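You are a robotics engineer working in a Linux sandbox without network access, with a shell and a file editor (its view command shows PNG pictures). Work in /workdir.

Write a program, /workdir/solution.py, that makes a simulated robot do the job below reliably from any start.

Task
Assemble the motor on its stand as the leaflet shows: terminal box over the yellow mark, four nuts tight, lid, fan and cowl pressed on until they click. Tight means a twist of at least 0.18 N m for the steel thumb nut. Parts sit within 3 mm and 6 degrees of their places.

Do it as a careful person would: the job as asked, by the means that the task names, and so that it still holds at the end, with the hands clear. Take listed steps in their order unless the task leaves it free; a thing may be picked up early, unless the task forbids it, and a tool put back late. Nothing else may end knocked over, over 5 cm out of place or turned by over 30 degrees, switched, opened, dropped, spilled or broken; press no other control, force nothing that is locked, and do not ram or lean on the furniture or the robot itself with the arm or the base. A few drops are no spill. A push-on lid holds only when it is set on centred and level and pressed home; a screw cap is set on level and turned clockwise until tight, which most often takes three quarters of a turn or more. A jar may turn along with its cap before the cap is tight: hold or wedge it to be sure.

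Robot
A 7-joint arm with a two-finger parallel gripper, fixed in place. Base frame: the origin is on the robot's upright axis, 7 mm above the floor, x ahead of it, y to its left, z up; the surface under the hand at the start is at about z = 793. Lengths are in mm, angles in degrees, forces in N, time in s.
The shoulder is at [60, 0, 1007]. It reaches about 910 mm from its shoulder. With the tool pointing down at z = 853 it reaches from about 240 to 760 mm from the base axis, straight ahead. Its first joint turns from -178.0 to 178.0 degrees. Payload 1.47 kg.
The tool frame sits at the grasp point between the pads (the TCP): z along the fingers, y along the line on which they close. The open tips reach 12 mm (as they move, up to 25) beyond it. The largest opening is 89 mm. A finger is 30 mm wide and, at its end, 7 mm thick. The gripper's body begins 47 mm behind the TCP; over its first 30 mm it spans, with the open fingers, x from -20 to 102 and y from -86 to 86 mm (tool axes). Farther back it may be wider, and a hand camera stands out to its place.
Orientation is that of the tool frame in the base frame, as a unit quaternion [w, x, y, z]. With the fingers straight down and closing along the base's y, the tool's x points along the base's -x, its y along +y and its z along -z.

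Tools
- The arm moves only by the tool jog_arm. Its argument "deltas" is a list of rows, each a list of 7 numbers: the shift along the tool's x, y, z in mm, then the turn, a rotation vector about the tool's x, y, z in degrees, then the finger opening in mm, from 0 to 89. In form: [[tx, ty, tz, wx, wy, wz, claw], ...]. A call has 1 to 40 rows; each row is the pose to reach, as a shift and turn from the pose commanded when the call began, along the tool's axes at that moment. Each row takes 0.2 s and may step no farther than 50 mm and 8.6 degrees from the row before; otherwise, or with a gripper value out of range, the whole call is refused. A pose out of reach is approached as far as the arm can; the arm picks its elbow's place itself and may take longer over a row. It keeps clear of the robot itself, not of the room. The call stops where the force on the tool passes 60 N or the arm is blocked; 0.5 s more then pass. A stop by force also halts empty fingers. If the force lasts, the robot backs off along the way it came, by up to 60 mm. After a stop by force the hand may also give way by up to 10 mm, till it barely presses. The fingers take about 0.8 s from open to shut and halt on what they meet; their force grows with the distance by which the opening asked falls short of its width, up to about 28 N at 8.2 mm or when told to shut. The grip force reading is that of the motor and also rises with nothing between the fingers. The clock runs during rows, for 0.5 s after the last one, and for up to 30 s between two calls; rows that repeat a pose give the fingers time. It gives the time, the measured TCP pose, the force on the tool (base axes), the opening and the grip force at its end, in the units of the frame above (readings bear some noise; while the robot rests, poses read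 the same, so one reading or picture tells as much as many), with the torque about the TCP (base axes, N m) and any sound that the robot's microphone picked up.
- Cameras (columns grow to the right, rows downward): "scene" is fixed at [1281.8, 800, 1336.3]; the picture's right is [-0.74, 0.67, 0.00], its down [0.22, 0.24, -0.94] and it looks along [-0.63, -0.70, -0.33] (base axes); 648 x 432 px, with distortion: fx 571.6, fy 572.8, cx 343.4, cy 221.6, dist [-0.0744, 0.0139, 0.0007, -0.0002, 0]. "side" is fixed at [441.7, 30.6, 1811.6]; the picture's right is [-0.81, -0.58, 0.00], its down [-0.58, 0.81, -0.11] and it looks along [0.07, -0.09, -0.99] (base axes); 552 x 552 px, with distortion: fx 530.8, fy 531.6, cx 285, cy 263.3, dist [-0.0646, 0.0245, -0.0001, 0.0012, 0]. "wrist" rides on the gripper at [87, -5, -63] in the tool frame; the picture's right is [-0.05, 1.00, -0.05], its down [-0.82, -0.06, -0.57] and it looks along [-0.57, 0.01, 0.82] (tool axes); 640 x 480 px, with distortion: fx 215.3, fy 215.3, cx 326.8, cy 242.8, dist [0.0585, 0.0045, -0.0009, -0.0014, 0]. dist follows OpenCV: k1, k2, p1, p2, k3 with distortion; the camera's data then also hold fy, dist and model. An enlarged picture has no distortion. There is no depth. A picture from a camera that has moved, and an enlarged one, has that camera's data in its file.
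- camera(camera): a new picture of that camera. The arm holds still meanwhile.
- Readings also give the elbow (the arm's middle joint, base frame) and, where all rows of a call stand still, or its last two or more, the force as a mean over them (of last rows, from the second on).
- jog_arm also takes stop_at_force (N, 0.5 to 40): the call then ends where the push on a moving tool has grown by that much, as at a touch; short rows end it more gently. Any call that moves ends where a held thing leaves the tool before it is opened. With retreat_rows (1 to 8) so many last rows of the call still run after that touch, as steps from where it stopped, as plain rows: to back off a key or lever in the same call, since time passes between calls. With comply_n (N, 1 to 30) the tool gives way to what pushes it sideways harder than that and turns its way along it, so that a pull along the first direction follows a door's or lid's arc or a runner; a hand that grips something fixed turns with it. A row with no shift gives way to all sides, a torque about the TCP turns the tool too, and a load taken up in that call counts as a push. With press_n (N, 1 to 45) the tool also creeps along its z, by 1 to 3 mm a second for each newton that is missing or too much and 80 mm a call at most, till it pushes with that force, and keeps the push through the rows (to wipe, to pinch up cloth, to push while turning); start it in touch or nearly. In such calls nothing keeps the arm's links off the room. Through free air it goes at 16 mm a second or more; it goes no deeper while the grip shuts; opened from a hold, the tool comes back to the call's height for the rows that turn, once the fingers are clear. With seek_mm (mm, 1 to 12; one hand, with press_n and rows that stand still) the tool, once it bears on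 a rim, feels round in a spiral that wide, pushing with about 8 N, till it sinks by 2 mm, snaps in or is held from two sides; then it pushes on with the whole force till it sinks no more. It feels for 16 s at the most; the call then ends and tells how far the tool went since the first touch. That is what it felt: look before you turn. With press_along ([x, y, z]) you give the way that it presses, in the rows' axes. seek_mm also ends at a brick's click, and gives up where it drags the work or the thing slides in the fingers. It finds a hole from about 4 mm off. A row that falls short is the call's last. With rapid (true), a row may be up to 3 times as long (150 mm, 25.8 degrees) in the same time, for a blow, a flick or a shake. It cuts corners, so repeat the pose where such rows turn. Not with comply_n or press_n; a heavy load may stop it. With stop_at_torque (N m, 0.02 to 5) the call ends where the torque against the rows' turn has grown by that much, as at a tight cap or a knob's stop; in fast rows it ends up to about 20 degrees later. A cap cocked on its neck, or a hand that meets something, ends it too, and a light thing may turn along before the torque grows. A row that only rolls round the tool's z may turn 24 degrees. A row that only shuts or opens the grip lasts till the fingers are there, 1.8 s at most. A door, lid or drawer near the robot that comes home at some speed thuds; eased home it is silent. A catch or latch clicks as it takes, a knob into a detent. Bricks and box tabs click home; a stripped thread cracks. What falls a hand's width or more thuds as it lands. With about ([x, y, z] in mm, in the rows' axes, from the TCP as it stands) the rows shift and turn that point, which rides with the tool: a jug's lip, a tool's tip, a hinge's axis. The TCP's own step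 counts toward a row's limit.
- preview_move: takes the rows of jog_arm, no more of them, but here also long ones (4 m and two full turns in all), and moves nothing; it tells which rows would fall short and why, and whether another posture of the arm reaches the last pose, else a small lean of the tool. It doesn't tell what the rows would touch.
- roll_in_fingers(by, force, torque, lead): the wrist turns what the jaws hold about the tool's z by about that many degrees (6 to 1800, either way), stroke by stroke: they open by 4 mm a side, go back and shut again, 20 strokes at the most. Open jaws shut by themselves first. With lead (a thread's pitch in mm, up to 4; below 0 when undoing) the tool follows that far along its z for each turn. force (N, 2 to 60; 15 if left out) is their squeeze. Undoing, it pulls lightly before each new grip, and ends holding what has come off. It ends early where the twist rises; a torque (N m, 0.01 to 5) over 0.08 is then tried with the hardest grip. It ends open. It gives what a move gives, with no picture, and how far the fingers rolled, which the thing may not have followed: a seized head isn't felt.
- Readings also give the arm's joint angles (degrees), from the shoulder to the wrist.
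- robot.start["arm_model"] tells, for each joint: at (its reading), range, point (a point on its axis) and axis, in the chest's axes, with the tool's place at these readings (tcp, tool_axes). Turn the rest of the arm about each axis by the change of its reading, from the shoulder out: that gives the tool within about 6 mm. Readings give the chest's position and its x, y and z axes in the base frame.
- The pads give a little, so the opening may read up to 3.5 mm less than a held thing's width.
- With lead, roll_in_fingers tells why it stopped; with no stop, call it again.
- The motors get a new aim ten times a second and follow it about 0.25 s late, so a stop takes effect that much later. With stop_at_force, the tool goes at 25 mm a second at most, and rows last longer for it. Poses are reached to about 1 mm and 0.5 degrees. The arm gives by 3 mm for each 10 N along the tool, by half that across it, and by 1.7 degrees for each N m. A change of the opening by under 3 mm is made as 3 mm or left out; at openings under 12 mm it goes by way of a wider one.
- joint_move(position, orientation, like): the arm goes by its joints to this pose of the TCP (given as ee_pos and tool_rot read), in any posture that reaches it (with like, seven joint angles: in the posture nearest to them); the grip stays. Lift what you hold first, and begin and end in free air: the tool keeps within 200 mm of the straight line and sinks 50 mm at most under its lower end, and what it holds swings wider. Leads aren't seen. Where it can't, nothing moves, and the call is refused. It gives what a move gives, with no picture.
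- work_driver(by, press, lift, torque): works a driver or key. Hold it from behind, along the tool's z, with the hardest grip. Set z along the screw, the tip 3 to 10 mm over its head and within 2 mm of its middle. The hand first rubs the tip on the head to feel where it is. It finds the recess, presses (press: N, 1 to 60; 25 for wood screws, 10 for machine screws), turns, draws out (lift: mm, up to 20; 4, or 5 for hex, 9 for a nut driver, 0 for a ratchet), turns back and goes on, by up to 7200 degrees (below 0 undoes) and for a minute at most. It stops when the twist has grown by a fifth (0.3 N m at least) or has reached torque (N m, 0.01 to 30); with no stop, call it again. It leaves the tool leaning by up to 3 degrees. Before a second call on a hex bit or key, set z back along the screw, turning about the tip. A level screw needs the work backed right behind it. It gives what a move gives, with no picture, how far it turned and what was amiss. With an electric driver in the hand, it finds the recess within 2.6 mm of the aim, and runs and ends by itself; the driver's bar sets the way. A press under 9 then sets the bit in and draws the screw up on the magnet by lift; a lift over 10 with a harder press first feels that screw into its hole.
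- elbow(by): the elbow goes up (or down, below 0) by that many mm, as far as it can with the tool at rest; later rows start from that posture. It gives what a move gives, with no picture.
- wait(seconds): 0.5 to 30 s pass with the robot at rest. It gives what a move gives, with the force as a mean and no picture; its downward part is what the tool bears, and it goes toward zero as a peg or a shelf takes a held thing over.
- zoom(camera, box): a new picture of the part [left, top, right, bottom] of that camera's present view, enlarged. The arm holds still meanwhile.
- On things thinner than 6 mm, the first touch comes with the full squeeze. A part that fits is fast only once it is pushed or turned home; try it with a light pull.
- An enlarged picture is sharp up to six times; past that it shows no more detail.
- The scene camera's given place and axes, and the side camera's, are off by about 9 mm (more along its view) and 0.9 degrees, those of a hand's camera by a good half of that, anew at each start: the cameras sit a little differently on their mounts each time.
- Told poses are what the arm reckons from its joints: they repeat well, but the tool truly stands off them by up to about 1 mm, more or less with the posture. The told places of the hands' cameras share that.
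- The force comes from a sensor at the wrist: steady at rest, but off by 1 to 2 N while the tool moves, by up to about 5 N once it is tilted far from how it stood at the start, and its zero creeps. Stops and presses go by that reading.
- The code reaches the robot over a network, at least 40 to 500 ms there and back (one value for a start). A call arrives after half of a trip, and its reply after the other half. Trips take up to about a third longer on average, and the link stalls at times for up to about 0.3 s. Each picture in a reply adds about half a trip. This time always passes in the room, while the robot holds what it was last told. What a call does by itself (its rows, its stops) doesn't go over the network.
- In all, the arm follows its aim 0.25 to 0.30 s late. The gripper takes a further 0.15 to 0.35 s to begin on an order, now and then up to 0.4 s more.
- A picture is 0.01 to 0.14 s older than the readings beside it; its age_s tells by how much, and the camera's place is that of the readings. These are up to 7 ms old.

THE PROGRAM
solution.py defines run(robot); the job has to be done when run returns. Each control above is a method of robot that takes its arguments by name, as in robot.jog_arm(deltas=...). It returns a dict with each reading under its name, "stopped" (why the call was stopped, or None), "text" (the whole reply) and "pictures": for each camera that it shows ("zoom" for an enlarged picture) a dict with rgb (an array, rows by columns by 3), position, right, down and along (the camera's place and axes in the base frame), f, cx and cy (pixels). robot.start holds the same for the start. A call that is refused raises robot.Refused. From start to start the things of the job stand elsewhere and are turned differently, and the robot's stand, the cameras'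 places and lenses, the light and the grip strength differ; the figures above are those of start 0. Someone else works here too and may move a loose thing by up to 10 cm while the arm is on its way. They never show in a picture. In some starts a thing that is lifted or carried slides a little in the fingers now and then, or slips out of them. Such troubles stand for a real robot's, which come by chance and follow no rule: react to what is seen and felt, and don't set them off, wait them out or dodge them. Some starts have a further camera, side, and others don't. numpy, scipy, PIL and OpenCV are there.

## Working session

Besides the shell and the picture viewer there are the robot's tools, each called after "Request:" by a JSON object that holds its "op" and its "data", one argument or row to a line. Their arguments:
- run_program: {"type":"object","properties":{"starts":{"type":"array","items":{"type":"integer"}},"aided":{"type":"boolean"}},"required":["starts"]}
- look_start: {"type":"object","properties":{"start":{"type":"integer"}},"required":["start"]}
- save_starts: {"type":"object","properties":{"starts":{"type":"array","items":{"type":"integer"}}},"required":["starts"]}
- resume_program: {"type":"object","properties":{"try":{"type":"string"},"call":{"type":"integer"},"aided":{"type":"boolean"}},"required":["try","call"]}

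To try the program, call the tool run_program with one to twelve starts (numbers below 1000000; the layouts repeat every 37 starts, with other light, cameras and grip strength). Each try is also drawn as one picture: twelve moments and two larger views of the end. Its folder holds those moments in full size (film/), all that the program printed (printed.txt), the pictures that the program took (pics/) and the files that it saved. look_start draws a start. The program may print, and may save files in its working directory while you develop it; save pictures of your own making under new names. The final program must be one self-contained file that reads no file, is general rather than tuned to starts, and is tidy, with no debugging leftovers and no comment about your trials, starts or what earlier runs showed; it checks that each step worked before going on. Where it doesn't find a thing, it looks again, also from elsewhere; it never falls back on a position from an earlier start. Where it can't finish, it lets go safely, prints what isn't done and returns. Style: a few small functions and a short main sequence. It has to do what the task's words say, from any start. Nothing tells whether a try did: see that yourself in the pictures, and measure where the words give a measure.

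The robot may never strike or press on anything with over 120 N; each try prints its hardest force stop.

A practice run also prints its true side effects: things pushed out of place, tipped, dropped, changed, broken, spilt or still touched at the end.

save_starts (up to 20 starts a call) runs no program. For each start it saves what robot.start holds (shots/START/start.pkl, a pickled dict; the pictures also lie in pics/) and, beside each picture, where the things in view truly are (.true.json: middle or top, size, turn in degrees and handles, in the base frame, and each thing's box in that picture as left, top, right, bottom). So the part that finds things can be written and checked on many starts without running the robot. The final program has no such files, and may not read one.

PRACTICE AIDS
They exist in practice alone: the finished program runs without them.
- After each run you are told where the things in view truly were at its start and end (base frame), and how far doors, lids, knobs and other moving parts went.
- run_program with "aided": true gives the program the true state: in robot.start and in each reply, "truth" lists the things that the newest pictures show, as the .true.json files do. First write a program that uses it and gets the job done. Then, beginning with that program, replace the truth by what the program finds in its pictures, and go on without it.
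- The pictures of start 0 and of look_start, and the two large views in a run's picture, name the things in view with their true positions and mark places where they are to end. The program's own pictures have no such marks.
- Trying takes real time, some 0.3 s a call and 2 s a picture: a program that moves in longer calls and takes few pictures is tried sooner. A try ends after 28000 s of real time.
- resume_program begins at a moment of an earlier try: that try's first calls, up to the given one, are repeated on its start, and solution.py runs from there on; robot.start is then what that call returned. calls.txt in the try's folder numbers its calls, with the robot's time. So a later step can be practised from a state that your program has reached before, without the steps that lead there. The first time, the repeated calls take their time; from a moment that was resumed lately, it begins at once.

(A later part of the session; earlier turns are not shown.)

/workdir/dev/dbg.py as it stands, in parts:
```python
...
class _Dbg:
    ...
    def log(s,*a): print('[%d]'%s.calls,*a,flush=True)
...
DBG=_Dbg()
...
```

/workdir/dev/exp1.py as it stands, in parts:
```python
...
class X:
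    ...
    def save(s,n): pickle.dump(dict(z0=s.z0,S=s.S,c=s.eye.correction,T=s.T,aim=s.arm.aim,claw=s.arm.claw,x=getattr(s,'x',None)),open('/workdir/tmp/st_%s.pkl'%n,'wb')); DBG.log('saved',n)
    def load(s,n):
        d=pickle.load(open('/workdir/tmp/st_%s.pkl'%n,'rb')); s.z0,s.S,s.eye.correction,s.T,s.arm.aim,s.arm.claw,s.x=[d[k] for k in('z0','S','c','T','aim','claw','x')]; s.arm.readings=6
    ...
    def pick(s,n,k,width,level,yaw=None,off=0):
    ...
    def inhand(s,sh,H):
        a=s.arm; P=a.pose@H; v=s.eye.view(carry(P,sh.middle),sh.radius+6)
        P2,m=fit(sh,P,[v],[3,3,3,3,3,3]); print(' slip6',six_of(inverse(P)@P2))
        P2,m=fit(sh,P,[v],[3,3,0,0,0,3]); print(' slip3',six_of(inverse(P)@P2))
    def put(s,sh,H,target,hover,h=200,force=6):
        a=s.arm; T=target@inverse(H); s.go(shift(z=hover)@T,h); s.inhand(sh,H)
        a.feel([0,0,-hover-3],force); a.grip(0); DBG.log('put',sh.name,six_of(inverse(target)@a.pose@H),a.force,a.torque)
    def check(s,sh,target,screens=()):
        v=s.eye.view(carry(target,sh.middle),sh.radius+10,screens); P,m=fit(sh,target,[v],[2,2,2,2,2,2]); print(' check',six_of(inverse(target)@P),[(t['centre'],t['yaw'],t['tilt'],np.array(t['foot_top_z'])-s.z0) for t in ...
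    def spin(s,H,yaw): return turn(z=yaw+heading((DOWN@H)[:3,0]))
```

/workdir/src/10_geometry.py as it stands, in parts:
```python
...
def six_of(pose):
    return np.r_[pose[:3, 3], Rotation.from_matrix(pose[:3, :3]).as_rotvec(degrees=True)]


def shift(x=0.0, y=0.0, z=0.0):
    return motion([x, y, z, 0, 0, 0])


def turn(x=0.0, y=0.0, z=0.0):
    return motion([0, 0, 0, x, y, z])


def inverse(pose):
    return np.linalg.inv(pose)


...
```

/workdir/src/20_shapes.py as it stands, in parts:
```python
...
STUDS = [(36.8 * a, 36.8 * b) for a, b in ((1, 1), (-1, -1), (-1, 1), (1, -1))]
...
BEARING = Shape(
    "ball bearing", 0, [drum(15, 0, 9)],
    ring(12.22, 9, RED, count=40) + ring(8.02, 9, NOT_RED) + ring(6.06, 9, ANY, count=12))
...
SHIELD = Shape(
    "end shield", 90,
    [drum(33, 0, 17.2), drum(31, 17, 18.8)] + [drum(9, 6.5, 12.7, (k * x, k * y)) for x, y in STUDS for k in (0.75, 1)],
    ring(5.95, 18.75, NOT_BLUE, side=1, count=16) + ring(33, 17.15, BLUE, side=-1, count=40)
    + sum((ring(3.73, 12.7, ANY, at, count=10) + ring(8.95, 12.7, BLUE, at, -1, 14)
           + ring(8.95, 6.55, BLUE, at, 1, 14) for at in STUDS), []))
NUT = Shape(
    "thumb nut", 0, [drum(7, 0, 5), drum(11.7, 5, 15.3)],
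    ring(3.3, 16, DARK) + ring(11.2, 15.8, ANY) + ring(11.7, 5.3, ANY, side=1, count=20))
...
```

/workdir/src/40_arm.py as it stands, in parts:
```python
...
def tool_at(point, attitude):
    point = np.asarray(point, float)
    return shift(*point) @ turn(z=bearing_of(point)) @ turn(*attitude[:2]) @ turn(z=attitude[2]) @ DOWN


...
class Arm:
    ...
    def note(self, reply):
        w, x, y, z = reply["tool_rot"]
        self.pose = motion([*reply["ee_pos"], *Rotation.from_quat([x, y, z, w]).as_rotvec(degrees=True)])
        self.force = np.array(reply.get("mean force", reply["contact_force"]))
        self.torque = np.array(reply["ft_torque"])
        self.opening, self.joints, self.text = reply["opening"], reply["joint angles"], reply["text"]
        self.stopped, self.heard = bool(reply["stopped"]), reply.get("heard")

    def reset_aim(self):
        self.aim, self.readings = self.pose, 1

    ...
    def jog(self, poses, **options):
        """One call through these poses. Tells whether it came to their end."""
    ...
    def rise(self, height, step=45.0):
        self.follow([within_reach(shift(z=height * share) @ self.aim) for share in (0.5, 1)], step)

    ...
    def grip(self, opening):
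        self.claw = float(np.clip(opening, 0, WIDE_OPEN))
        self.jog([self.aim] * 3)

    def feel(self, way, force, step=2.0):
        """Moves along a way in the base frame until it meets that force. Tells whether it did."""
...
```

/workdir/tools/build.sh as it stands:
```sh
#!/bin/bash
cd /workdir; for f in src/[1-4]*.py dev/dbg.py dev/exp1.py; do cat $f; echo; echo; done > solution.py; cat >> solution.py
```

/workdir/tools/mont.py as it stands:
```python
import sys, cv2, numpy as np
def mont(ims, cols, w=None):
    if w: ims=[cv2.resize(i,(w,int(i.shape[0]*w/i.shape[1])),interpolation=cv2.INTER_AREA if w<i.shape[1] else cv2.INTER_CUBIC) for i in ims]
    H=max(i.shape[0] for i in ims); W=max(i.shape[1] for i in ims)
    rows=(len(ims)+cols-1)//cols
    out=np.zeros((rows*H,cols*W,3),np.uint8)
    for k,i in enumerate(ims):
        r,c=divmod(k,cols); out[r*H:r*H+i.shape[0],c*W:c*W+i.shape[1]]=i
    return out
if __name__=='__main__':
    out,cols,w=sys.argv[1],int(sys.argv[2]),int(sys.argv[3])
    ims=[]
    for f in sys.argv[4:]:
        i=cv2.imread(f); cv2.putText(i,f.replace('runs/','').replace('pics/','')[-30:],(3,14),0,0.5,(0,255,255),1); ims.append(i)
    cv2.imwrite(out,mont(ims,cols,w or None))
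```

View /workdir/tmp/m.png

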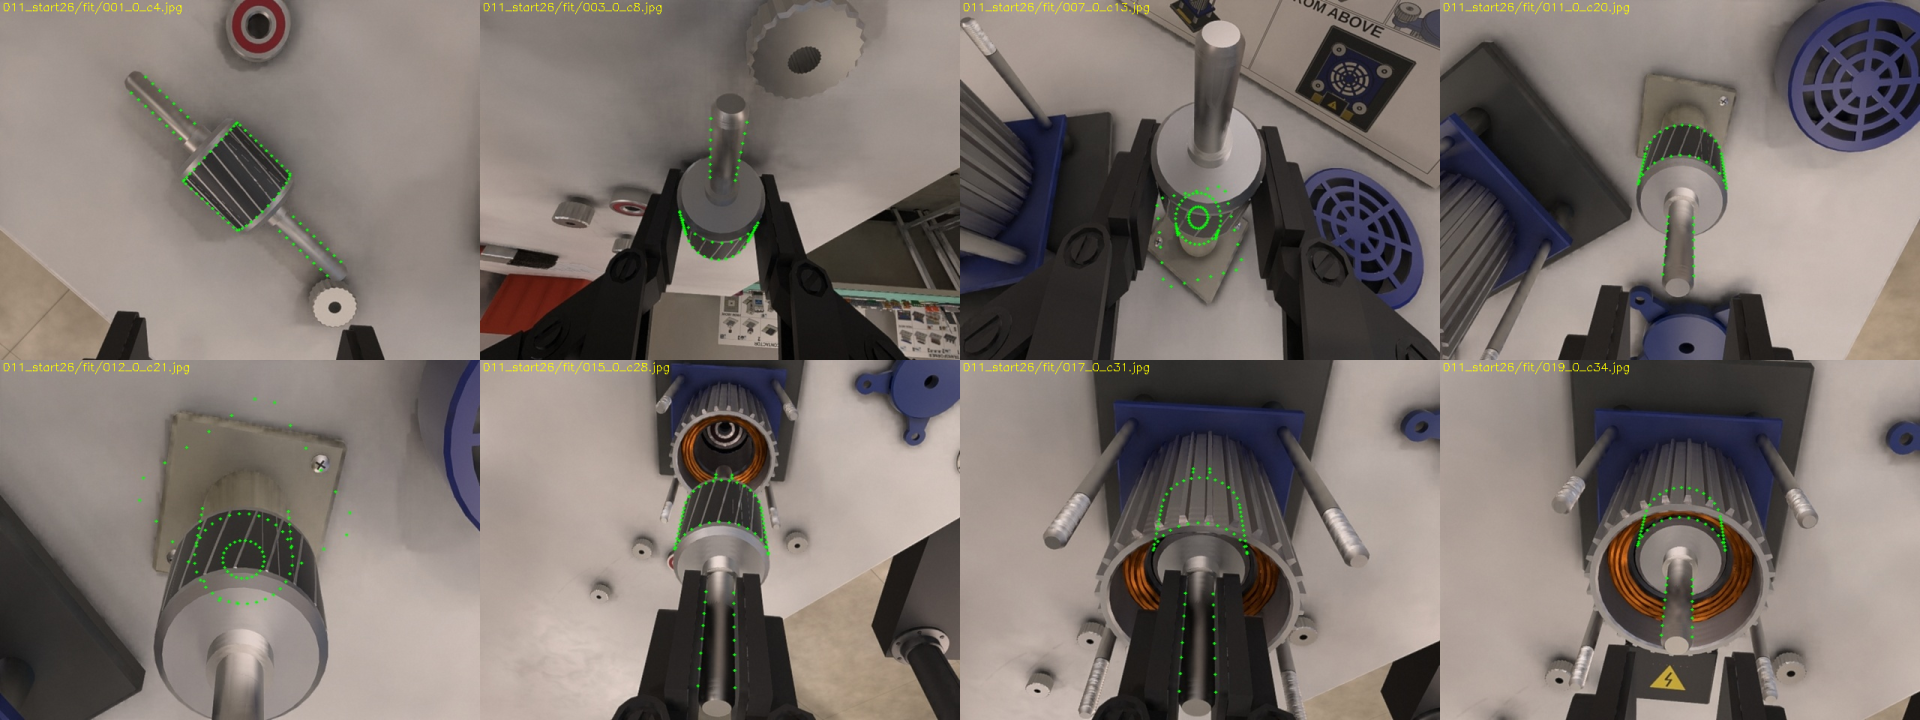

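```bash
cd /workdir && tools/build.sh <<'EOF'
def run(robot):
    s=X(robot); a=s.arm; s.load('j'); S=s.S; P=s.x[0]
    H=s.pick('ball bearing',0,30,3,[-30])
    s.put(BEARING,H,S@shift(z=117)@s.spin(H,90),50,260); a.grip(38); a.rise(60); s.check(BEARING,S@shift(z=117)); s.save('k')
    H=s.pick('end shield',0,66,8,90)
    tg=S@shift(z=121)@turn(z=0)
    s.put(SHIELD,H,tg,42,260); s.inhand(SHIELD,H); a.grip(76); a.rise(50); s.check(SHIELD,tg); s.save('l')
    H=s.pick('steel thumb nut',3,23,8.5,[0])
    tg=S@shift(*STUDS[0],144)@s.spin(H,90)
    s.put(NUT,H,tg,8,240,4); s.inhand(NUT,H); s.x=(P,H); s.save('m')
    a.feel([0,0,-6],4,1);  DBG.log(six_of(inverse(tg)@a.pose@H),a.force,a.torque)
    for k in range(3):
        a.jog([a.aim@turn(z=10*i) for i in range(1,5)],press_n=4,stop_at_torque=0.25); DBG.log(six_of(inverse(tg)@a.pose@H),a.force,a.torque)
    s.inhand(NUT,H)
    for k in range(4):
        r=s.r.roll_in_fingers(by=360,force=20,torque=0.25,lead=1.0); a.note(r); DBG.log(six_of(inverse(tg)@a.pose@H),a.force,a.torque); s.check(NUT,S@shift(*STUDS[0],136))
    print(r['text'])
EOF
```

```text
(no output)
```

Request:
{"op": "resume_program", "data": {
  "try": "011_start26",
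  "call": 140,
  "aided": true
}}

```text
start 26: the program ran to its end; ended at 430 s after 61 calls; force stops 0; side effects: none; picture: runs/012_start26/film.png
truly, at the start (base frame, mm): ball bearing middle [108.0, 545.0, 799.0], turned 82.0 degrees; ball bearing middle [165.0, 368.0, 799.0], turned -6.0 degrees; stator middle [-16.0, 533.0, 835.0], turned 1.0 degrees; rotor middle [98.0, 474.0, 813.0], turned 45.0 degrees; end shield middle [327.0, 313.0, 804.0], turned -41.0 degrees; terminal board middle [86.0, 379.0, 806.0], turned 108.0 degrees; steel thumb nut middle [129.0, 587.0, 803.0], turned -64.0 degrees; steel thumb nut middle [145.0, 407.0, 803.0], turned 131.0 degrees; steel thumb nut middle [54.0, 649.0, 803.0], turned 25.0 degrees; steel thumb nut middle [350.0, 232.0, 803.0], turned 104.0 degrees; terminal box lid middle [425.0, 355.0, 808.0], turned -157.0 degrees; cooling fan middle [252.0, 227.0, 807.0], turned -16.0 degrees; fan cowl middle [513.0, 429.0, 815.0], turned -167.0 degrees; motor stand middle [295.0, 491.0, 867.0], turned -92.0 degrees
truly, at the end (base frame, mm): ball bearing middle [296.0, 491.0, 915.0], turned 24.0 degrees; stator middle [279.0, 492.0, 883.0], turned -95.0 degrees; rotor middle [296.0, 491.0, 886.0], turned 111.0 degrees; end shield middle [296.0, 491.0, 925.0], turned -92.0 degrees; steel thumb nut middle [129.0, 587.0, 803.0], turned -64.0 degrees; steel thumb nut middle [145.0, 407.0, 803.0], turned 131.0 degrees; steel thumb nut middle [54.0, 649.0, 803.0], turned 25.0 degrees; steel thumb nut middle [330.0, 453.0, 939.0], turned -55.0 degrees; terminal box lid middle [243.0, 495.0, 902.0], turned -94.0 degrees; cooling fan middle [252.0, 227.0, 807.0], turned -16.0 degrees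; fan cowl middle [513.0, 429.0, 815.0], turned -167.0 degrees; motor stand middle [295.0, 491.0, 867.0], turned -92.0 degrees; leaflet middle [546.0, 666.0, 928.0], turned -50.0 degrees
p6 [ 0.28  0.96 -0.83 -0.35 -0.35  0.  ]
[48] fit018 thumb nut [330.59 452.65 935.2 ] yaw 62.8 tilt 0.4 match 0.88
 slip3 [ 0.59  0.21 -0.   -0.    0.   -0.02]
[48] saved m
[49] [-0.28  0.22 -3.8  -0.26 -0.25 -0.23] [-0.4 -0.4  0.4] [ 0.04 -0.01  0.  ]
[50] [ -0.23   0.53  -3.9   -0.05  -0.16 -40.3 ] [-1.1 -1.2  3.2] [-0.02  0.04  0.03]
[51] [ -0.01   0.6   -4.    -0.06  -0.17 -80.21] [-1.4 -2.1  4.6] [-0.04  0.07  0.04]
[52] [   0.14    0.64   -4.1     0.06   -0.12 -120.36] [-1.6 -1.9  4. ] [-0.01 -0.01  0.03]
[53] fit019 thumb nut [331.22 452.9  934.09] yaw -57.3 tilt 0.7 match 0.97
 slip6 [ 0.24  0.91 -0.81 -0.64 -0.51  0.  ]
[53] fit020 thumb nut [330.79 452.3  934.9 ] yaw -57.3 tilt 0.1 match 0.89
 slip3 [ 0.51  0.22 -0.   -0.   -0.   -0.01]
[54]    ! roll_in_fingers {'fingers rolled': '360.0', 'strokes': '4'}
[54] [ 0.94 -0.17 -5.2  -0.48  0.17 59.74] [ 0.01 -0.22  0.24] [0.02 0.02 0.01]
[55] fit021 thumb nut [330.13 451.59 932.53] yaw -92.4 tilt 0.6 match 0.94
 check [ 0.63 -0.68  1.53  0.49  0.3   0.  ] [([330.0, 453.0, 942.0], -56.0, 0, array([139., 155.]))]
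[56]    ! roll_in_fingers {'fingers rolled': '360.0', 'strokes': '4'}
[56] [ 1.02 -0.25 -6.59 -0.86  0.12 59.53] [-0.45 -0.35 -0.08] [ 0.04 -0.04  0.01]
[57] fit022 thumb nut [330.26 451.84 932.21] yaw -92.4 tilt 0.4 match 0.91
 check [ 0.37 -0.56  1.21  0.3   0.29  0.  ] [([330.0, 453.0, 941.0], -56.0, 0, array([138., 154.]))]
[58]    ! roll_in_fingers {'fingers rolled': '360.0', 'strokes': '4'}
[58] [ 0.08 -0.27 -7.48 -1.39  0.4  58.86] [-0.57  0.1   0.11] [-0.03 -0.08  0.01]
[59] fit023 thumb nut [330.31 451.9  931.4 ] yaw -92.4 tilt 0.6 match 0.92
 check [ 0.31 -0.51  0.4   0.43  0.38  0.  ] [([330.0, 453.0, 940.0], -56.0, 0, array([137., 153.]))]
[60]    ! roll_in_fingers {'fingers rolled': '360.0', 'strokes': '4'}
[60] [ 0.98 -0.22 -8.68 -1.49  0.34 58.45] [-0.32 -0.01  0.29] [ 0.02 -0.01  0.01]
[61] fit024 thumb nut [330.27 452.05 930.34] yaw -92.4 tilt 0.6 match 0.91
 check [ 0.17 -0.56 -0.66  0.56  0.16 -0.  ] [([330.0, 453.0, 939.0], -55.0, 0, array([136., 152.]))]
clock: 429.5
ee_pos: [330.3, 453.2, 963.7]
tool_rot: [0.008, 0.883, 0.47, 0.01]
contact_force: [-0.3, 0.0, 0.4]
mean force: [-0.32, -0.01, 0.29]
ft_torque: [0.02, -0.01, 0.01]
opening: 35.6
grasp_force: 0.0
joint angles: [37.7, 11.8, 24.0, 104.2, -6.8, 64.8, 8.1]
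elbow: [131.1, 82.1, 1283.9]
chest position: [0.0, -0.0, 1007.1]
chest axes: [[1.0, 0.0, 0.0], [0.0, 1.0, 0.0], [0.0, 0.0, 1.0]]
fingers rolled: 360.0
strokes: 4
```

```bash
cd /workdir && head -42 runs/012_start26/printed.txt | cut -c1-200; python3 tools/mont.py tmp/m.png 4 480 runs/012_start26/fit/0{03,05,07,08,10,12,14,15,17,19,21,24}_0*
```

```text
[4] fit001 ball bearing [108.74 544.13 795.  ] yaw 82.0 tilt 0.0 match 0.98
[7] grip 30.0 [-0.38 -0.04  0.55]
[8] fit002 ball bearing [108.41 544.05 795.  ] yaw 82.0 tilt 0.0 match 0.97
H [ -1.17  -0.04 -28.     0.08   0.09  26.97]
[10] lifted 30.0 [-0.51 -0.3  -0.2 ] [ 0.07 -0.05  0.  ]
[12] fit003 ball bearing [295.97 489.93 962.75] yaw 24.2 tilt 0.1 match 0.96
 slip6 [ 0.34 -0.21 -0.16 -0.35  0.02  0.  ]
[12] fit004 ball bearing [296.13 489.98 962.9 ] yaw 24.2 tilt 0.5 match 0.96
 slip3 [ 0.5  -0.23  0.    0.   -0.   -0.03]
[14] put ball bearing [-0.19 -0.1  -1.3   0.35  0.07 -0.34] [-0.22 -0.32  2.59] [ 0.06 -0.02  0.01]
[17] fit005 ball bearing [296.08 490.59 910.94] yaw -92.4 tilt 0.3 match 0.80
 check [-0.11  0.46 -1.06  0.25 -0.1   0.  ] [([296.0, 491.0, 915.0], 24.0, 0, array([116., 125.]))]
[17] saved k
[20] fit006 end shield [326.92 312.77 795.  ] yaw -40.8 tilt 0.0 match 0.78
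[23] grip 66.0 [-0.12 -0.11  0.13]
[24] fit007 end shield [326.99 312.63 795.  ] yaw -41.1 tilt 0.0 match 0.49
H [  0.25  -0.14 -28.    -0.07  -0.16 -90.25]
[26] lifted 66.0 [-0.17 -0.22 -0.93] [ 0.06 -0.02  0.01]
[28] fit008 end shield [294.86 489.81 957.76] yaw -92.0 tilt 0.3 match 0.72
 slip6 [ 0.04  0.06  0.36 -0.35 -0.12  0.31]
[28] fit009 end shield [294.79 489.95 957.4 ] yaw -92.3 tilt 0.2 match 0.63
 slip3 [-0.09 -0.01  0.    0.    0.    0.03]
[30] put end shield [-0.23  0.18 -0.3   0.16  0.19  0.09] [ 0.11 -0.77  3.26] [0.23 0.03 0.02]
[31] fit010 end shield [295.9  490.94 916.08] yaw -92.0 tilt 0.3 match 0.55
 slip6 [-0.22  0.09  0.38 -0.32 -0.48  0.34]
[31] fit011 end shield [295.79 491.2  915.7 ] yaw -92.4 tilt 0.3 match 0.50
 slip3 [-0.47 -0.03 -0.    0.   -0.   -0.09]
[34] fit012 end shield [295.62 490.72 915.83] yaw -92.0 tilt 0.2 match 0.65
 check [-0.22  0.   -0.17 -0.08 -0.21  0.44] [([296.0, 491.0, 925.0], -92.0, 0, array([121., 140.]))]
[34] saved l
[37] fit013 thumb nut [349.99 230.99 795.  ] yaw 104.0 tilt 0.0 match 0.83
[40] grip 24.0 [-0.41 -0.21  0.35]
[41] fit014 thumb nut [349.69 231.22 795.  ] yaw 104.0 tilt 0.0 match 0.93
H [  0.12  -0.32 -33.4   -0.     0.    65.47]
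[43] lifted 24.0 [ 0.19  0.1  -0.07] [0.01 0.03 0.01]
[45] fit015 thumb nut [331.11 452.96 946.71] yaw 62.8 tilt 1.1 match 0.92
 slip6 [-0.13  0.15 -0.49 -0.68 -0.23  0.  ]
[45] fit016 thumb nut [331.51 452.98 947.2 ] yaw 62.8 tilt 0.4 match 0.88
 slip3 [ 0.07 -0.19 -0.   -0.    0.   -0.03]
[47] put thumb nut [-0.28  0.22 -3.8  -0.26 -0.25 -0.23] [-0.2  -0.11  0.36] [ 0.02 -0.05  0.  ]
[48] fit017 thumb nut [329.78 452.73 934.37] yaw 62.8 tilt 0.9 match 0.94
 slip6 [ 0.28  0.96 -0.83 -0.35 -0.35  0.  ]
```

View /workdir/tmp/m.png

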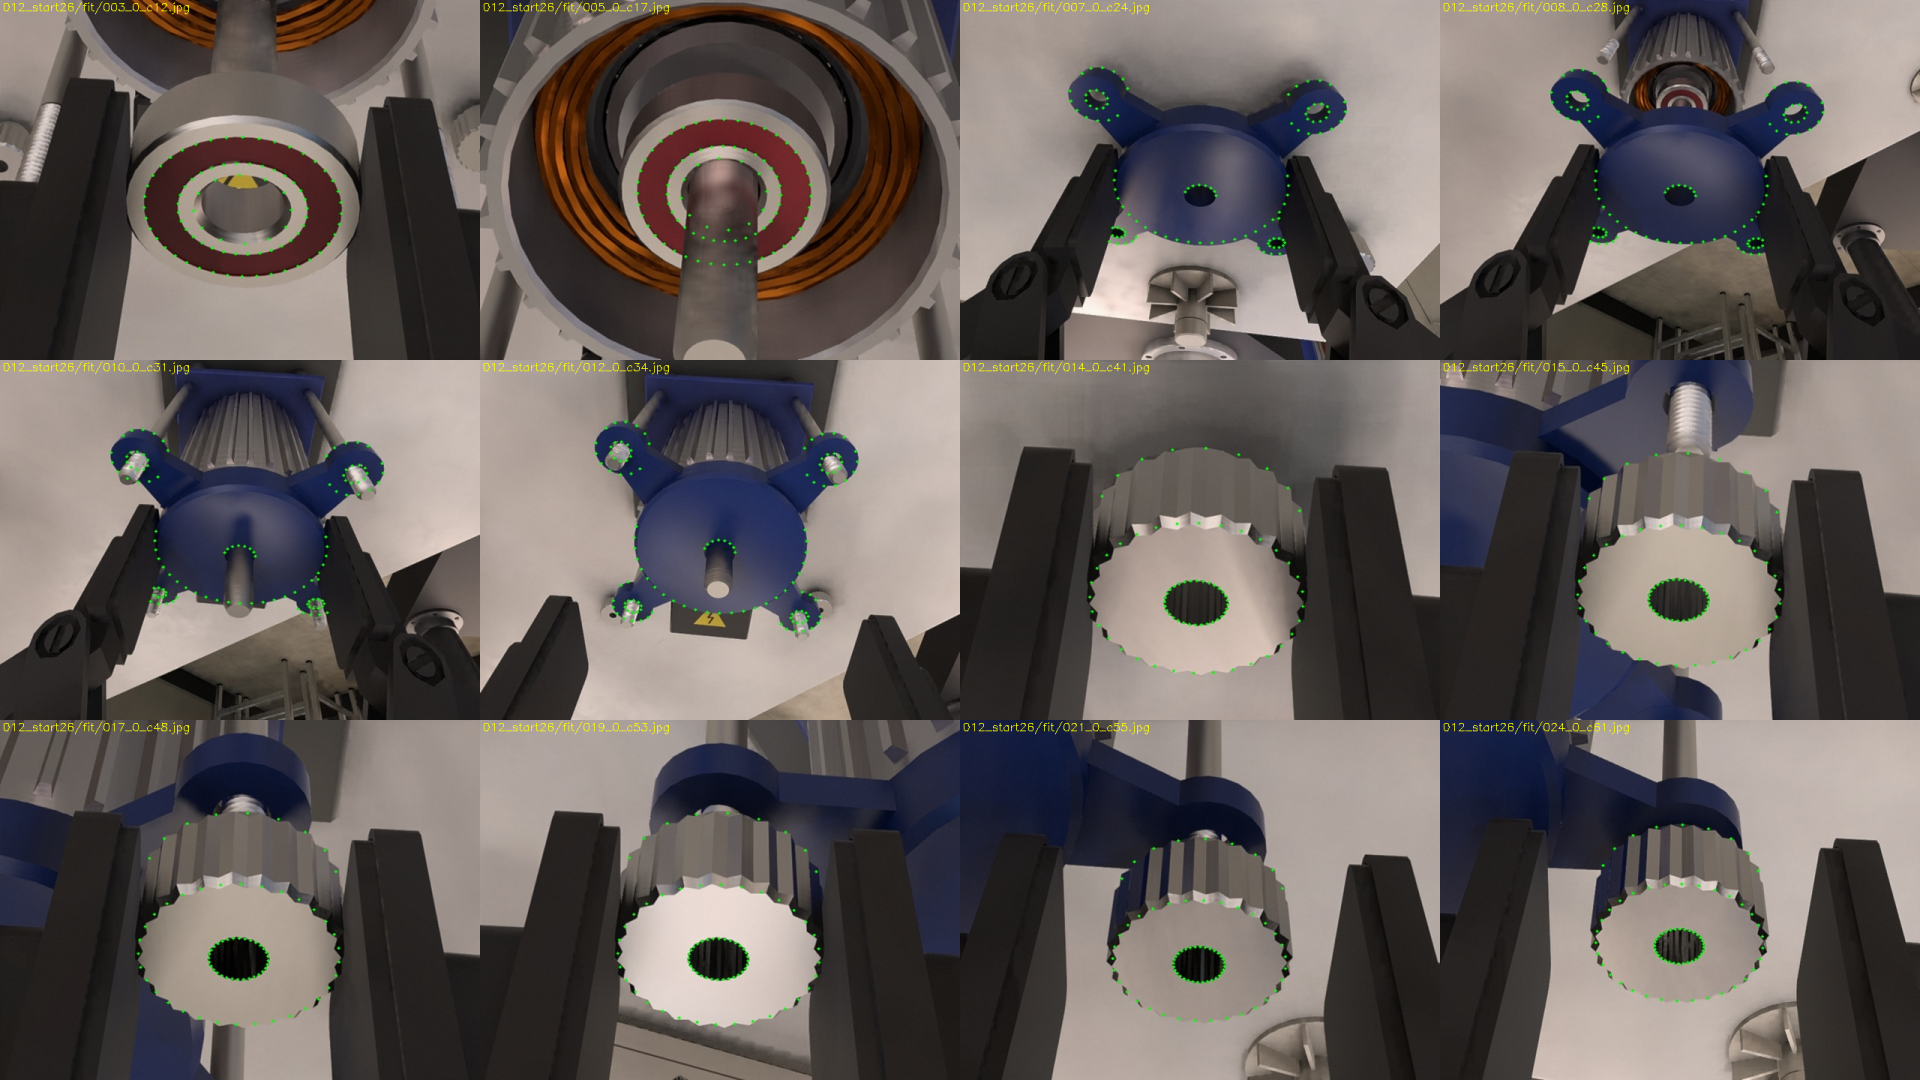

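```bash
cd /workdir && tail -1 runs/012_start26/calls.txt; tools/build.sh <<'EOF'
def run(robot):
    s=X(robot); a=s.arm; s.load('m'); S=s.S; P,H=s.x; a.reset_aim(); a.claw=36
    tg=S@shift(*STUDS[0],144)
    t=time.time()
    r=s.r.roll_in_fingers(by=1800,force=20,torque=0.25,lead=1.0); a.note(r); a.reset_aim(); DBG.log(six_of(inverse(tg)@a.pose@H),a.force,a.torque,time.time()-t); s.check(NUT,S@shift(*STUDS[0],133))
    a.grip(0)
    for k in range(4): a.jog([a.aim@turn(z=1.5)]*4); DBG.log(six_of(inverse(tg)@a.pose@H),a.force,a.torque)
    a.grip(34); a.rise(40)
    H=s.pick('steel thumb nut',1,23,8.5,[0])
    tg=S@shift(*STUDS[1],140); T=tool_at(tg[:3,3],[0,0,120]); T[:3,3]+=tg[:3,3]-(T@H)[:3,3]; tg=T@H
    s.put(NUT,H,tg,12,240,4); t=time.time()
    z=a.aim[2,3]-0.7
    for k in range(13):
        ok=a.jog([tool_at([*tg[:2,3],z-i/18],[0,0,120-20*i]) for i in range(1,13)],stop_at_torque=0.1); z-=2/3
        DBG.log(six_of(inverse(tg)@a.pose@H),a.force,a.torque,np.round(a.joints)[[2,6]])
        if not ok: break
        a.grip(32); a.jog([tool_at([*tg[:2,3],z],[0,0,-120+20*i]) for i in range(1,13)]); a.grip(0)
    print(time.time()-t); s.check(NUT,S@shift(*STUDS[1],133)); s.save('n')
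EOF
```

```text
201 429.6 s zoom
```

Request:
{"op": "resume_program", "data": {
  "try": "012_start26",
  "call": 201,
  "aided": true
}}

```text
start 26: the program ran to its end; ended at 652 s after 73 calls; force stops 0; side effects: mo stand is still touched; picture: runs/013_start26/film.png
truly, at the start (base frame, mm): ball bearing middle [108.0, 545.0, 799.0], turned 82.0 degrees; ball bearing middle [165.0, 368.0, 799.0], turned -6.0 degrees; stator middle [-16.0, 533.0, 835.0], turned 1.0 degrees; rotor middle [98.0, 474.0, 813.0], turned 45.0 degrees; end shield middle [327.0, 313.0, 804.0], turned -41.0 degrees; terminal board middle [86.0, 379.0, 806.0], turned 108.0 degrees; steel thumb nut middle [129.0, 587.0, 803.0], turned -64.0 degrees; steel thumb nut middle [145.0, 407.0, 803.0], turned 131.0 degrees; steel thumb nut middle [54.0, 649.0, 803.0], turned 25.0 degrees; steel thumb nut middle [350.0, 232.0, 803.0], turned 104.0 degrees; terminal box lid middle [425.0, 355.0, 808.0], turned -157.0 degrees; cooling fan middle [252.0, 227.0, 807.0], turned -16.0 degrees; fan cowl middle [513.0, 429.0, 815.0], turned -167.0 degrees; motor stand middle [295.0, 491.0, 867.0], turned -92.0 degrees
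truly, at the end (base frame, mm): ball bearing middle [295.0, 491.0, 915.0], turned 26.0 degrees; stator middle [279.0, 492.0, 883.0], turned -95.0 degrees; rotor middle [296.0, 491.0, 886.0], turned 111.0 degrees; end shield middle [296.0, 491.0, 929.0], turned -92.0 degrees; steel thumb nut middle [129.0, 587.0, 803.0], turned -64.0 degrees; steel thumb nut middle [338.0, 746.0, 803.0], turned 48.0 degrees; steel thumb nut middle [54.0, 649.0, 803.0], turned 25.0 degrees; steel thumb nut middle [330.0, 453.0, 936.0], turned 80.0 degrees; terminal box lid middle [243.0, 495.0, 902.0], turned -94.0 degrees; cooling fan middle [252.0, 227.0, 807.0], turned -16.0 degrees; fan cowl middle [513.0, 429.0, 815.0], turned -167.0 degrees; motor stand middle [295.0, 491.0, 867.0], turned -92.0 degrees; leaflet middle [546.0, 666.0, 928.0], turned -51.0 degrees; dusting brush middle [159.0, 902.0, 803.0], turned -174.0 degrees; lid middle [314.0, 967.0, 1005.0], turned -75.0 degrees; water bottle middle [314.0, 967.0, 901.0], turned -75.0 degrees
.57  -1.29  86.93] [-0.3  -0.48  0.25] [ 0.06 -0.03  0.05]
[6] [  0.72   0.1  -12.49   0.57  -1.29  85.37] [-0.44 -0.36  0.2 ] [ 0.05 -0.01  0.04]
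[7] [  0.82   0.11 -12.49   0.47  -1.44  83.97] [-0.61 -0.25  0.1 ] [-0.02 -0.04  0.04]
[8] [  0.82   0.1  -12.49   0.47  -1.43  82.5 ] [-0.29  0.02  0.59] [ 0.04 -0.01  0.03]
[13] fit002 thumb nut [144.66 406.27 795.  ] yaw 131.0 tilt 0.0 match 0.91
[16] grip 23.6 [-0.35  0.08  0.14]
[17] fit003 thumb nut [145.03 406.21 795.  ] yaw 131.0 tilt 0.0 match 0.92
H [ -0.17  -0.07 -33.2   -0.     0.    52.94]
[19] lifted 23.6 [-0.36 -0.2  -0.28] [ 0.06 -0.01  0.  ]
[21] fit004 thumb nut [261.61 528.62 946.54] yaw -117.7 tilt 0.1 match 0.95
 slip6 [-0.34  0.82 -0.66  0.   -0.03  0.  ]
[21] fit005 thumb nut [260.86 528.48 947.2 ] yaw -117.7 tilt 0.1 match 0.92
 slip3 [ 0.13  0.22 -0.   -0.    0.    0.  ]
[23] put thumb nut [-0.32  0.15  3.1   0.06 -0.1   0.16] [-0.01 -0.23  0.98] [-0.02  0.03  0.01]
[24] [ -0.12  -0.48   2.9   -0.15   0.23 119.67] [-0.5 -1.1  3.2] [0.03 0.05 0.01] [ -8. 118.]
[28] [  0.06   0.41   1.8    0.35   0.22 119.72] [-0.1 -1.   2.7] [0.03 0.06 0.01] [ -9. 118.]
[32] [ -0.36  -0.85   1.5    0.2    0.46 119.72] [-0.7 -1.1  3.8] [0.05 0.04 0.01] [ -7. 119.]
[36] [  0.37  -0.32   0.6    0.16   0.27 119.83] [-0.4 -0.7  2.5] [0.03 0.05 0.02] [ -8. 118.]
[40] [ -0.17  -0.55   0.6   -0.07   0.12 119.83] [ 0.  -1.6  4.4] [0.05 0.01 0.01] [-10. 118.]
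[44] [  0.23  -0.35  -1.1    0.09   0.38 119.83] [-1.   0.   2.3] [-0.03 -0.02  0.01] [ -7. 118.]
[48] [  0.39  -0.34  -1.3   -0.12  -0.07 119.93] [-0.6 -0.8  2.6] [0.02 0.03 0.01] [ -8. 118.]
[52] [ -0.39  -0.47  -1.5    0.31   0.03 119.67] [-0.6 -0.4  3.5] [ 0.   -0.03  0.  ] [ -9. 118.]
[56] [ -0.15  -0.33  -1.6    0.28   0.34 120.19] [-1.4 -1.7  5.4] [0.01 0.01 0.02] [ -6. 118.]
[58]    ! jog_arm {'heard': 'thud'}
[60] [ -0.68   0.5   -4.3    0.31   0.03 119.93] [ 0.1 -0.2  0.2] [0.04 0.05 0.01] [ -5. 119.]
[64] [  0.07  -0.21  -5.     0.12   0.07 119.72] [-0.4 -0.2 -0.1] [ 0.05 -0.04  0.01] [ -6. 119.]
[68] [  0.12   0.39  -5.5   -0.07   0.12 119.83] [ 0.1 -0.5  2.3] [-0.03 -0.01  0.01] [ -5. 119.]
[72]    ! jog_arm {'stopped in row 2': 'the held thing left the tool; the commanded pose is now the measured one'}
[72] [ -0.58   0.48  -5.5   -0.03   0.26 -35.73] [0.9 0.6 2.2] [0.02 0.01 0.02] [ 19. -80.]
225.08650517463684
[73] fit006 thumb nut [260.1  528.31 927.92] yaw -92.4 tilt 0.2 match 0.54
 check [ 0.52 -0.26 -0.08  0.14 -0.08  0.  ] []
[73] saved n
```

```bash
cd /workdir && head -8 runs/013_start26/printed.txt | cut -c1-260; sed -n '2,9p;20,29p;56,60p' runs/013_start26/trace.txt | cut -c1-260; python3 tools/mont.py tmp/m.png 3 640 runs/013_start26/fit/0{01,04,06}_0*
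```

```text
[2]    ! roll_in_fingers {'fingers rolled': '824.0', 'strokes': '8'}
[2] [  0.72   0.12 -12.49   0.57  -1.3   88.48] [-0.23  0.19  0.18] [ 0.   -0.02  0.  ] 130.39753413200378
[3] fit001 thumb nut [330.66 452.66 927.96] yaw -92.4 tilt 0.6 match 0.92
 check [-0.46 -0.19 -0.04  0.31 -0.51  0.  ] [([330.0, 453.0, 936.0], 87.0, 0, array([133., 149.]))]
[5] [  0.72   0.11 -12.49   0.57  -1.29  86.93] [-0.3  -0.48  0.25] [ 0.06 -0.03  0.05]
[6] [  0.72   0.1  -12.49   0.57  -1.29  85.37] [-0.44 -0.36  0.2 ] [ 0.05 -0.01  0.04]
[7] [  0.82   0.11 -12.49   0.47  -1.44  83.97] [-0.61 -0.25  0.1 ] [-0.02 -0.04  0.04]
[8] [  0.82   0.1  -12.49   0.47  -1.43  82.5 ] [-0.29  0.02  0.59] [ 0.04 -0.01  0.03]
2 roll_in_fingers {'by': 1800, 'force': 20, 'torque': 0.25, 'lead': 1.0} -> 503.8 [330.5, 452.0, 959.9] F [-0.23, 0.19, 0.18] [0.0, -0.02, 0.0] o 36.0 0.1 [45, 12, 16, 104, -5, 64, 132] {'fingers rolled': '824.0', 'strokes': '8'}
3 zoom {'camera': 'wrist', 'box': [254, 269, 387, 369]} 
4 jog_arm {'n': 3, 'd': [0.0, 0.0, 0.0, 0.0, 0.0, -0.0, 0.0]} -> 505.6 [330.5, 452.0, 959.9] F [-0.24, 0.18, 0.22] [-0.05, -0.01, -0.01] o 23.6 24.1 [45, 12, 16, 104, -5, 64, 132] {}
5 jog_arm {'n': 4, 'd': [0.0, 0.0, 0.0, 0.0, 0.0, 1.5, 0.0]} -> 507.0 [330.5, 452.0, 959.9] F [-0.3, -0.48, 0.25] [0.06, -0.03, 0.05] o 23.6 23.4 [45, 12, 16, 104, -5, 65, 134] {}
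6 jog_arm {'n': 4, 'd': [0.0, -0.0, 0.0, 0.0, 0.0, 1.5, 0.0]} -> 508.4 [330.5, 452.0, 959.9] F [-0.44, -0.36, 0.2] [0.05, -0.01, 0.04] o 23.6 24.1 [45, 12, 16, 104, -5, 65, 135] {}
7 jog_arm {'n': 4, 'd': [-0.0, 0.0, 0.0, 0.0, 0.0, 1.5, 0.0]} -> 509.9 [330.5, 452.0, 959.9] F [-0.61, -0.25, 0.1] [-0.02, -0.04, 0.04] o 23.6 23.4 [45, 12, 16, 104, -5, 65, 137] {}
8 jog_arm {'n': 4, 'd': [0.0, 0.0, 0.0, 0.0, 0.0, 1.5, 0.0]} -> 511.3 [330.5, 452.0, 959.9] F [-0.29, 0.02, 0.59] [0.04, -0.01, 0.03] o 23.6 23.7 [45, 12, 16, 104, -5, 65, 138] {}
9 jog_arm {'n': 3, 'd': [0.0, 0.0, 0.0, 0.0, 0.0, -0.0, 34.0]} -> 512.9 [330.7, 451.8, 960.1] F [0.18, -0.6, 0.76] [0.01, -0.02, 0.02] o 33.6 0.0 [45, 12, 16, 104, -5, 65, 138] {}
20 jog_arm {'n': 25, 'd': [143.5, 88.0, -111.9, -0.0, 0.0, -111.1, 0.0]} -> 532.1 [260.5, 528.6, 980.4] F [-0.8, 0.0, 0.4] [0.02, -0.08, 0.01] o 23.6 23.6 [53, 19, 20, 92, -7, 71, -116] {}
21 zoom {'camera': 'wrist', 'box': [266, 276, 376, 358]} 
22 jog_arm {'stop_at_force': 4, 'n': 8, 'd': [0.0, 0.0, 15.0, -0.0, 0.0, 0.0, 0.0]} -> 534.4 [260.5, 529.0, 971.3] F [-0.1, -0.3, 1.1] [0.02, 0.02, 0.01] o 23.6 24.0 [53, 19, 20, 92, -7, 69, -116] {'stopped in row 8': "the force on the tool changed by as much 
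23 jog_arm {'n': 3, 'd': [0.0, 0.0, 0.0, -0.0, 0.0, 0.0, 0.0]} -> 535.6 [260.5, 529.0, 971.3] F [-0.01, -0.23, 0.98] [-0.02, 0.03, 0.01] o 23.6 24.3 [53, 19, 20, 92, -7, 69, -116] {}
24 jog_arm {'stop_at_torque': 0.1, 'n': 12, 'd': [-0.1, 0.1, 1.4, -0.0, 0.0, -120.0, 0.0]} -> 538.7 [260.3, 529.0, 971.1] F [-0.5, -1.1, 3.2] [0.03, 0.05, 0.01] o 23.6 23.5 [76, 18, -8, 93, 3, 69, 118] {}
25 jog_arm {'n': 3, 'd': [-0.0, 0.0, 0.0, -0.0, -0.0, 0.0, 32.0]} -> 540.3 [260.2, 528.7, 970.0] F [-0.18, -0.22, 1.13] [-0.01, 0.06, 0.01] o 32.0 0.1 [76, 18, -8, 93, 3, 69, 118] {}
26 jog_arm {'n': 12, 'd': [-0.0, 0.0, 0.0, -0.0, -0.0, 120.0, 32.0]} -> 543.3 [260.2, 528.6, 969.1] F [-0.5, 0.0, 0.3] [0.02, -0.03, 0.01] o 31.6 0.1 [51, 20, 22, 93, -8, 69, -115] {}
27 jog_arm {'n': 3, 'd': [0.0, -0.0, 0.0, 0.0, 0.0, 0.0, 0.0]} -> 545.1 [260.2, 528.7, 969.2] F [-0.45, 0.2, 0.15] [-0.01, -0.03, 0.01] o 24.0 23.9 [51, 20, 22, 93, -8, 69, -115] {}
28 jog_arm {'stop_at_torque': 0.1, 'n': 12, 'd': [0.0, -0.0, 0.7, -0.0, 0.0, -120.0, 0.0]} -> 548.2 [260.8, 528.3, 970.0] F [-0.1, -1.0, 2.7] [0.03, 0.06, 0.01] o 24.0 23.8 [77, 18, -9, 93, 3, 68, 118] {}
29 jog_arm {'n': 3, 'd': [-0.0, 0.0, 0.0, -0.0, -0.0, 0.0, 32.0]} -> 549.8 [260.2, 529.1, 968.5] F [-0.15, -0.18, 0.64] [0.07, -0.04, 0.01] o 32.0 0.0 [77, 19, -9, 93, 4, 68, 118] {}
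56 jog_arm {'stop_at_torque': 0.1, 'n': 12, 'd': [0.0, -0.0, 0.7, -0.0, 0.0, -120.0, 0.0]} -> 614.3 [260.3, 528.8, 966.6] F [-1.4, -1.7, 5.4] [0.01, 0.01, 0.02] o 24.0 23.9 [75, 18, -6, 94, 2, 68, 118] {}
57 jog_arm {'n': 3, 'd': [-0.0, 0.0, 0.0, -0.0, -0.0, 0.0, 32.0]} -> 616.4 [260.4, 528.8, 966.8] F [-0.58, 0.13, 0.3] [0.0, -0.06, 0.0] o 32.0 0.1 [75, 18, -6, 94, 2, 68, 118] {}
58 jog_arm {'n': 12, 'd': [-0.0, 0.0, 0.0, -0.0, -0.0, 120.0, 32.0]} -> 619.4 [261.5, 528.7, 965.3] F [0.2, 0.1, 3.1] [-0.08, -0.02, 0.01] o 32.0 0.4 [49, 20, 24, 94, -9, 68, -115] {'heard': 'thud'}
59 jog_arm {'n': 3, 'd': [0.0, -0.0, 0.0, 0.0, 0.0, 0.0, 0.0]} -> 621.6 [260.7, 528.8, 963.6] F [0.07, -0.23, 1.82] [0.05, 0.02, 0.01] o 0.0 19.3 [49, 20, 24, 94, -8, 68, -114] {}
60 jog_arm {'stop_at_torque': 0.1, 'n': 12, 'd': [0.0, -0.0, 0.7, -0.0, 0.0, -120.0, 0.0]} -> 624.6 [261.2, 529.0, 963.9] F [0.1, -0.2, 0.2] [0.04, 0.05, 0.01] o 0.0 19.2 [73, 18, -5, 94, 2, 68, 119] {}
```

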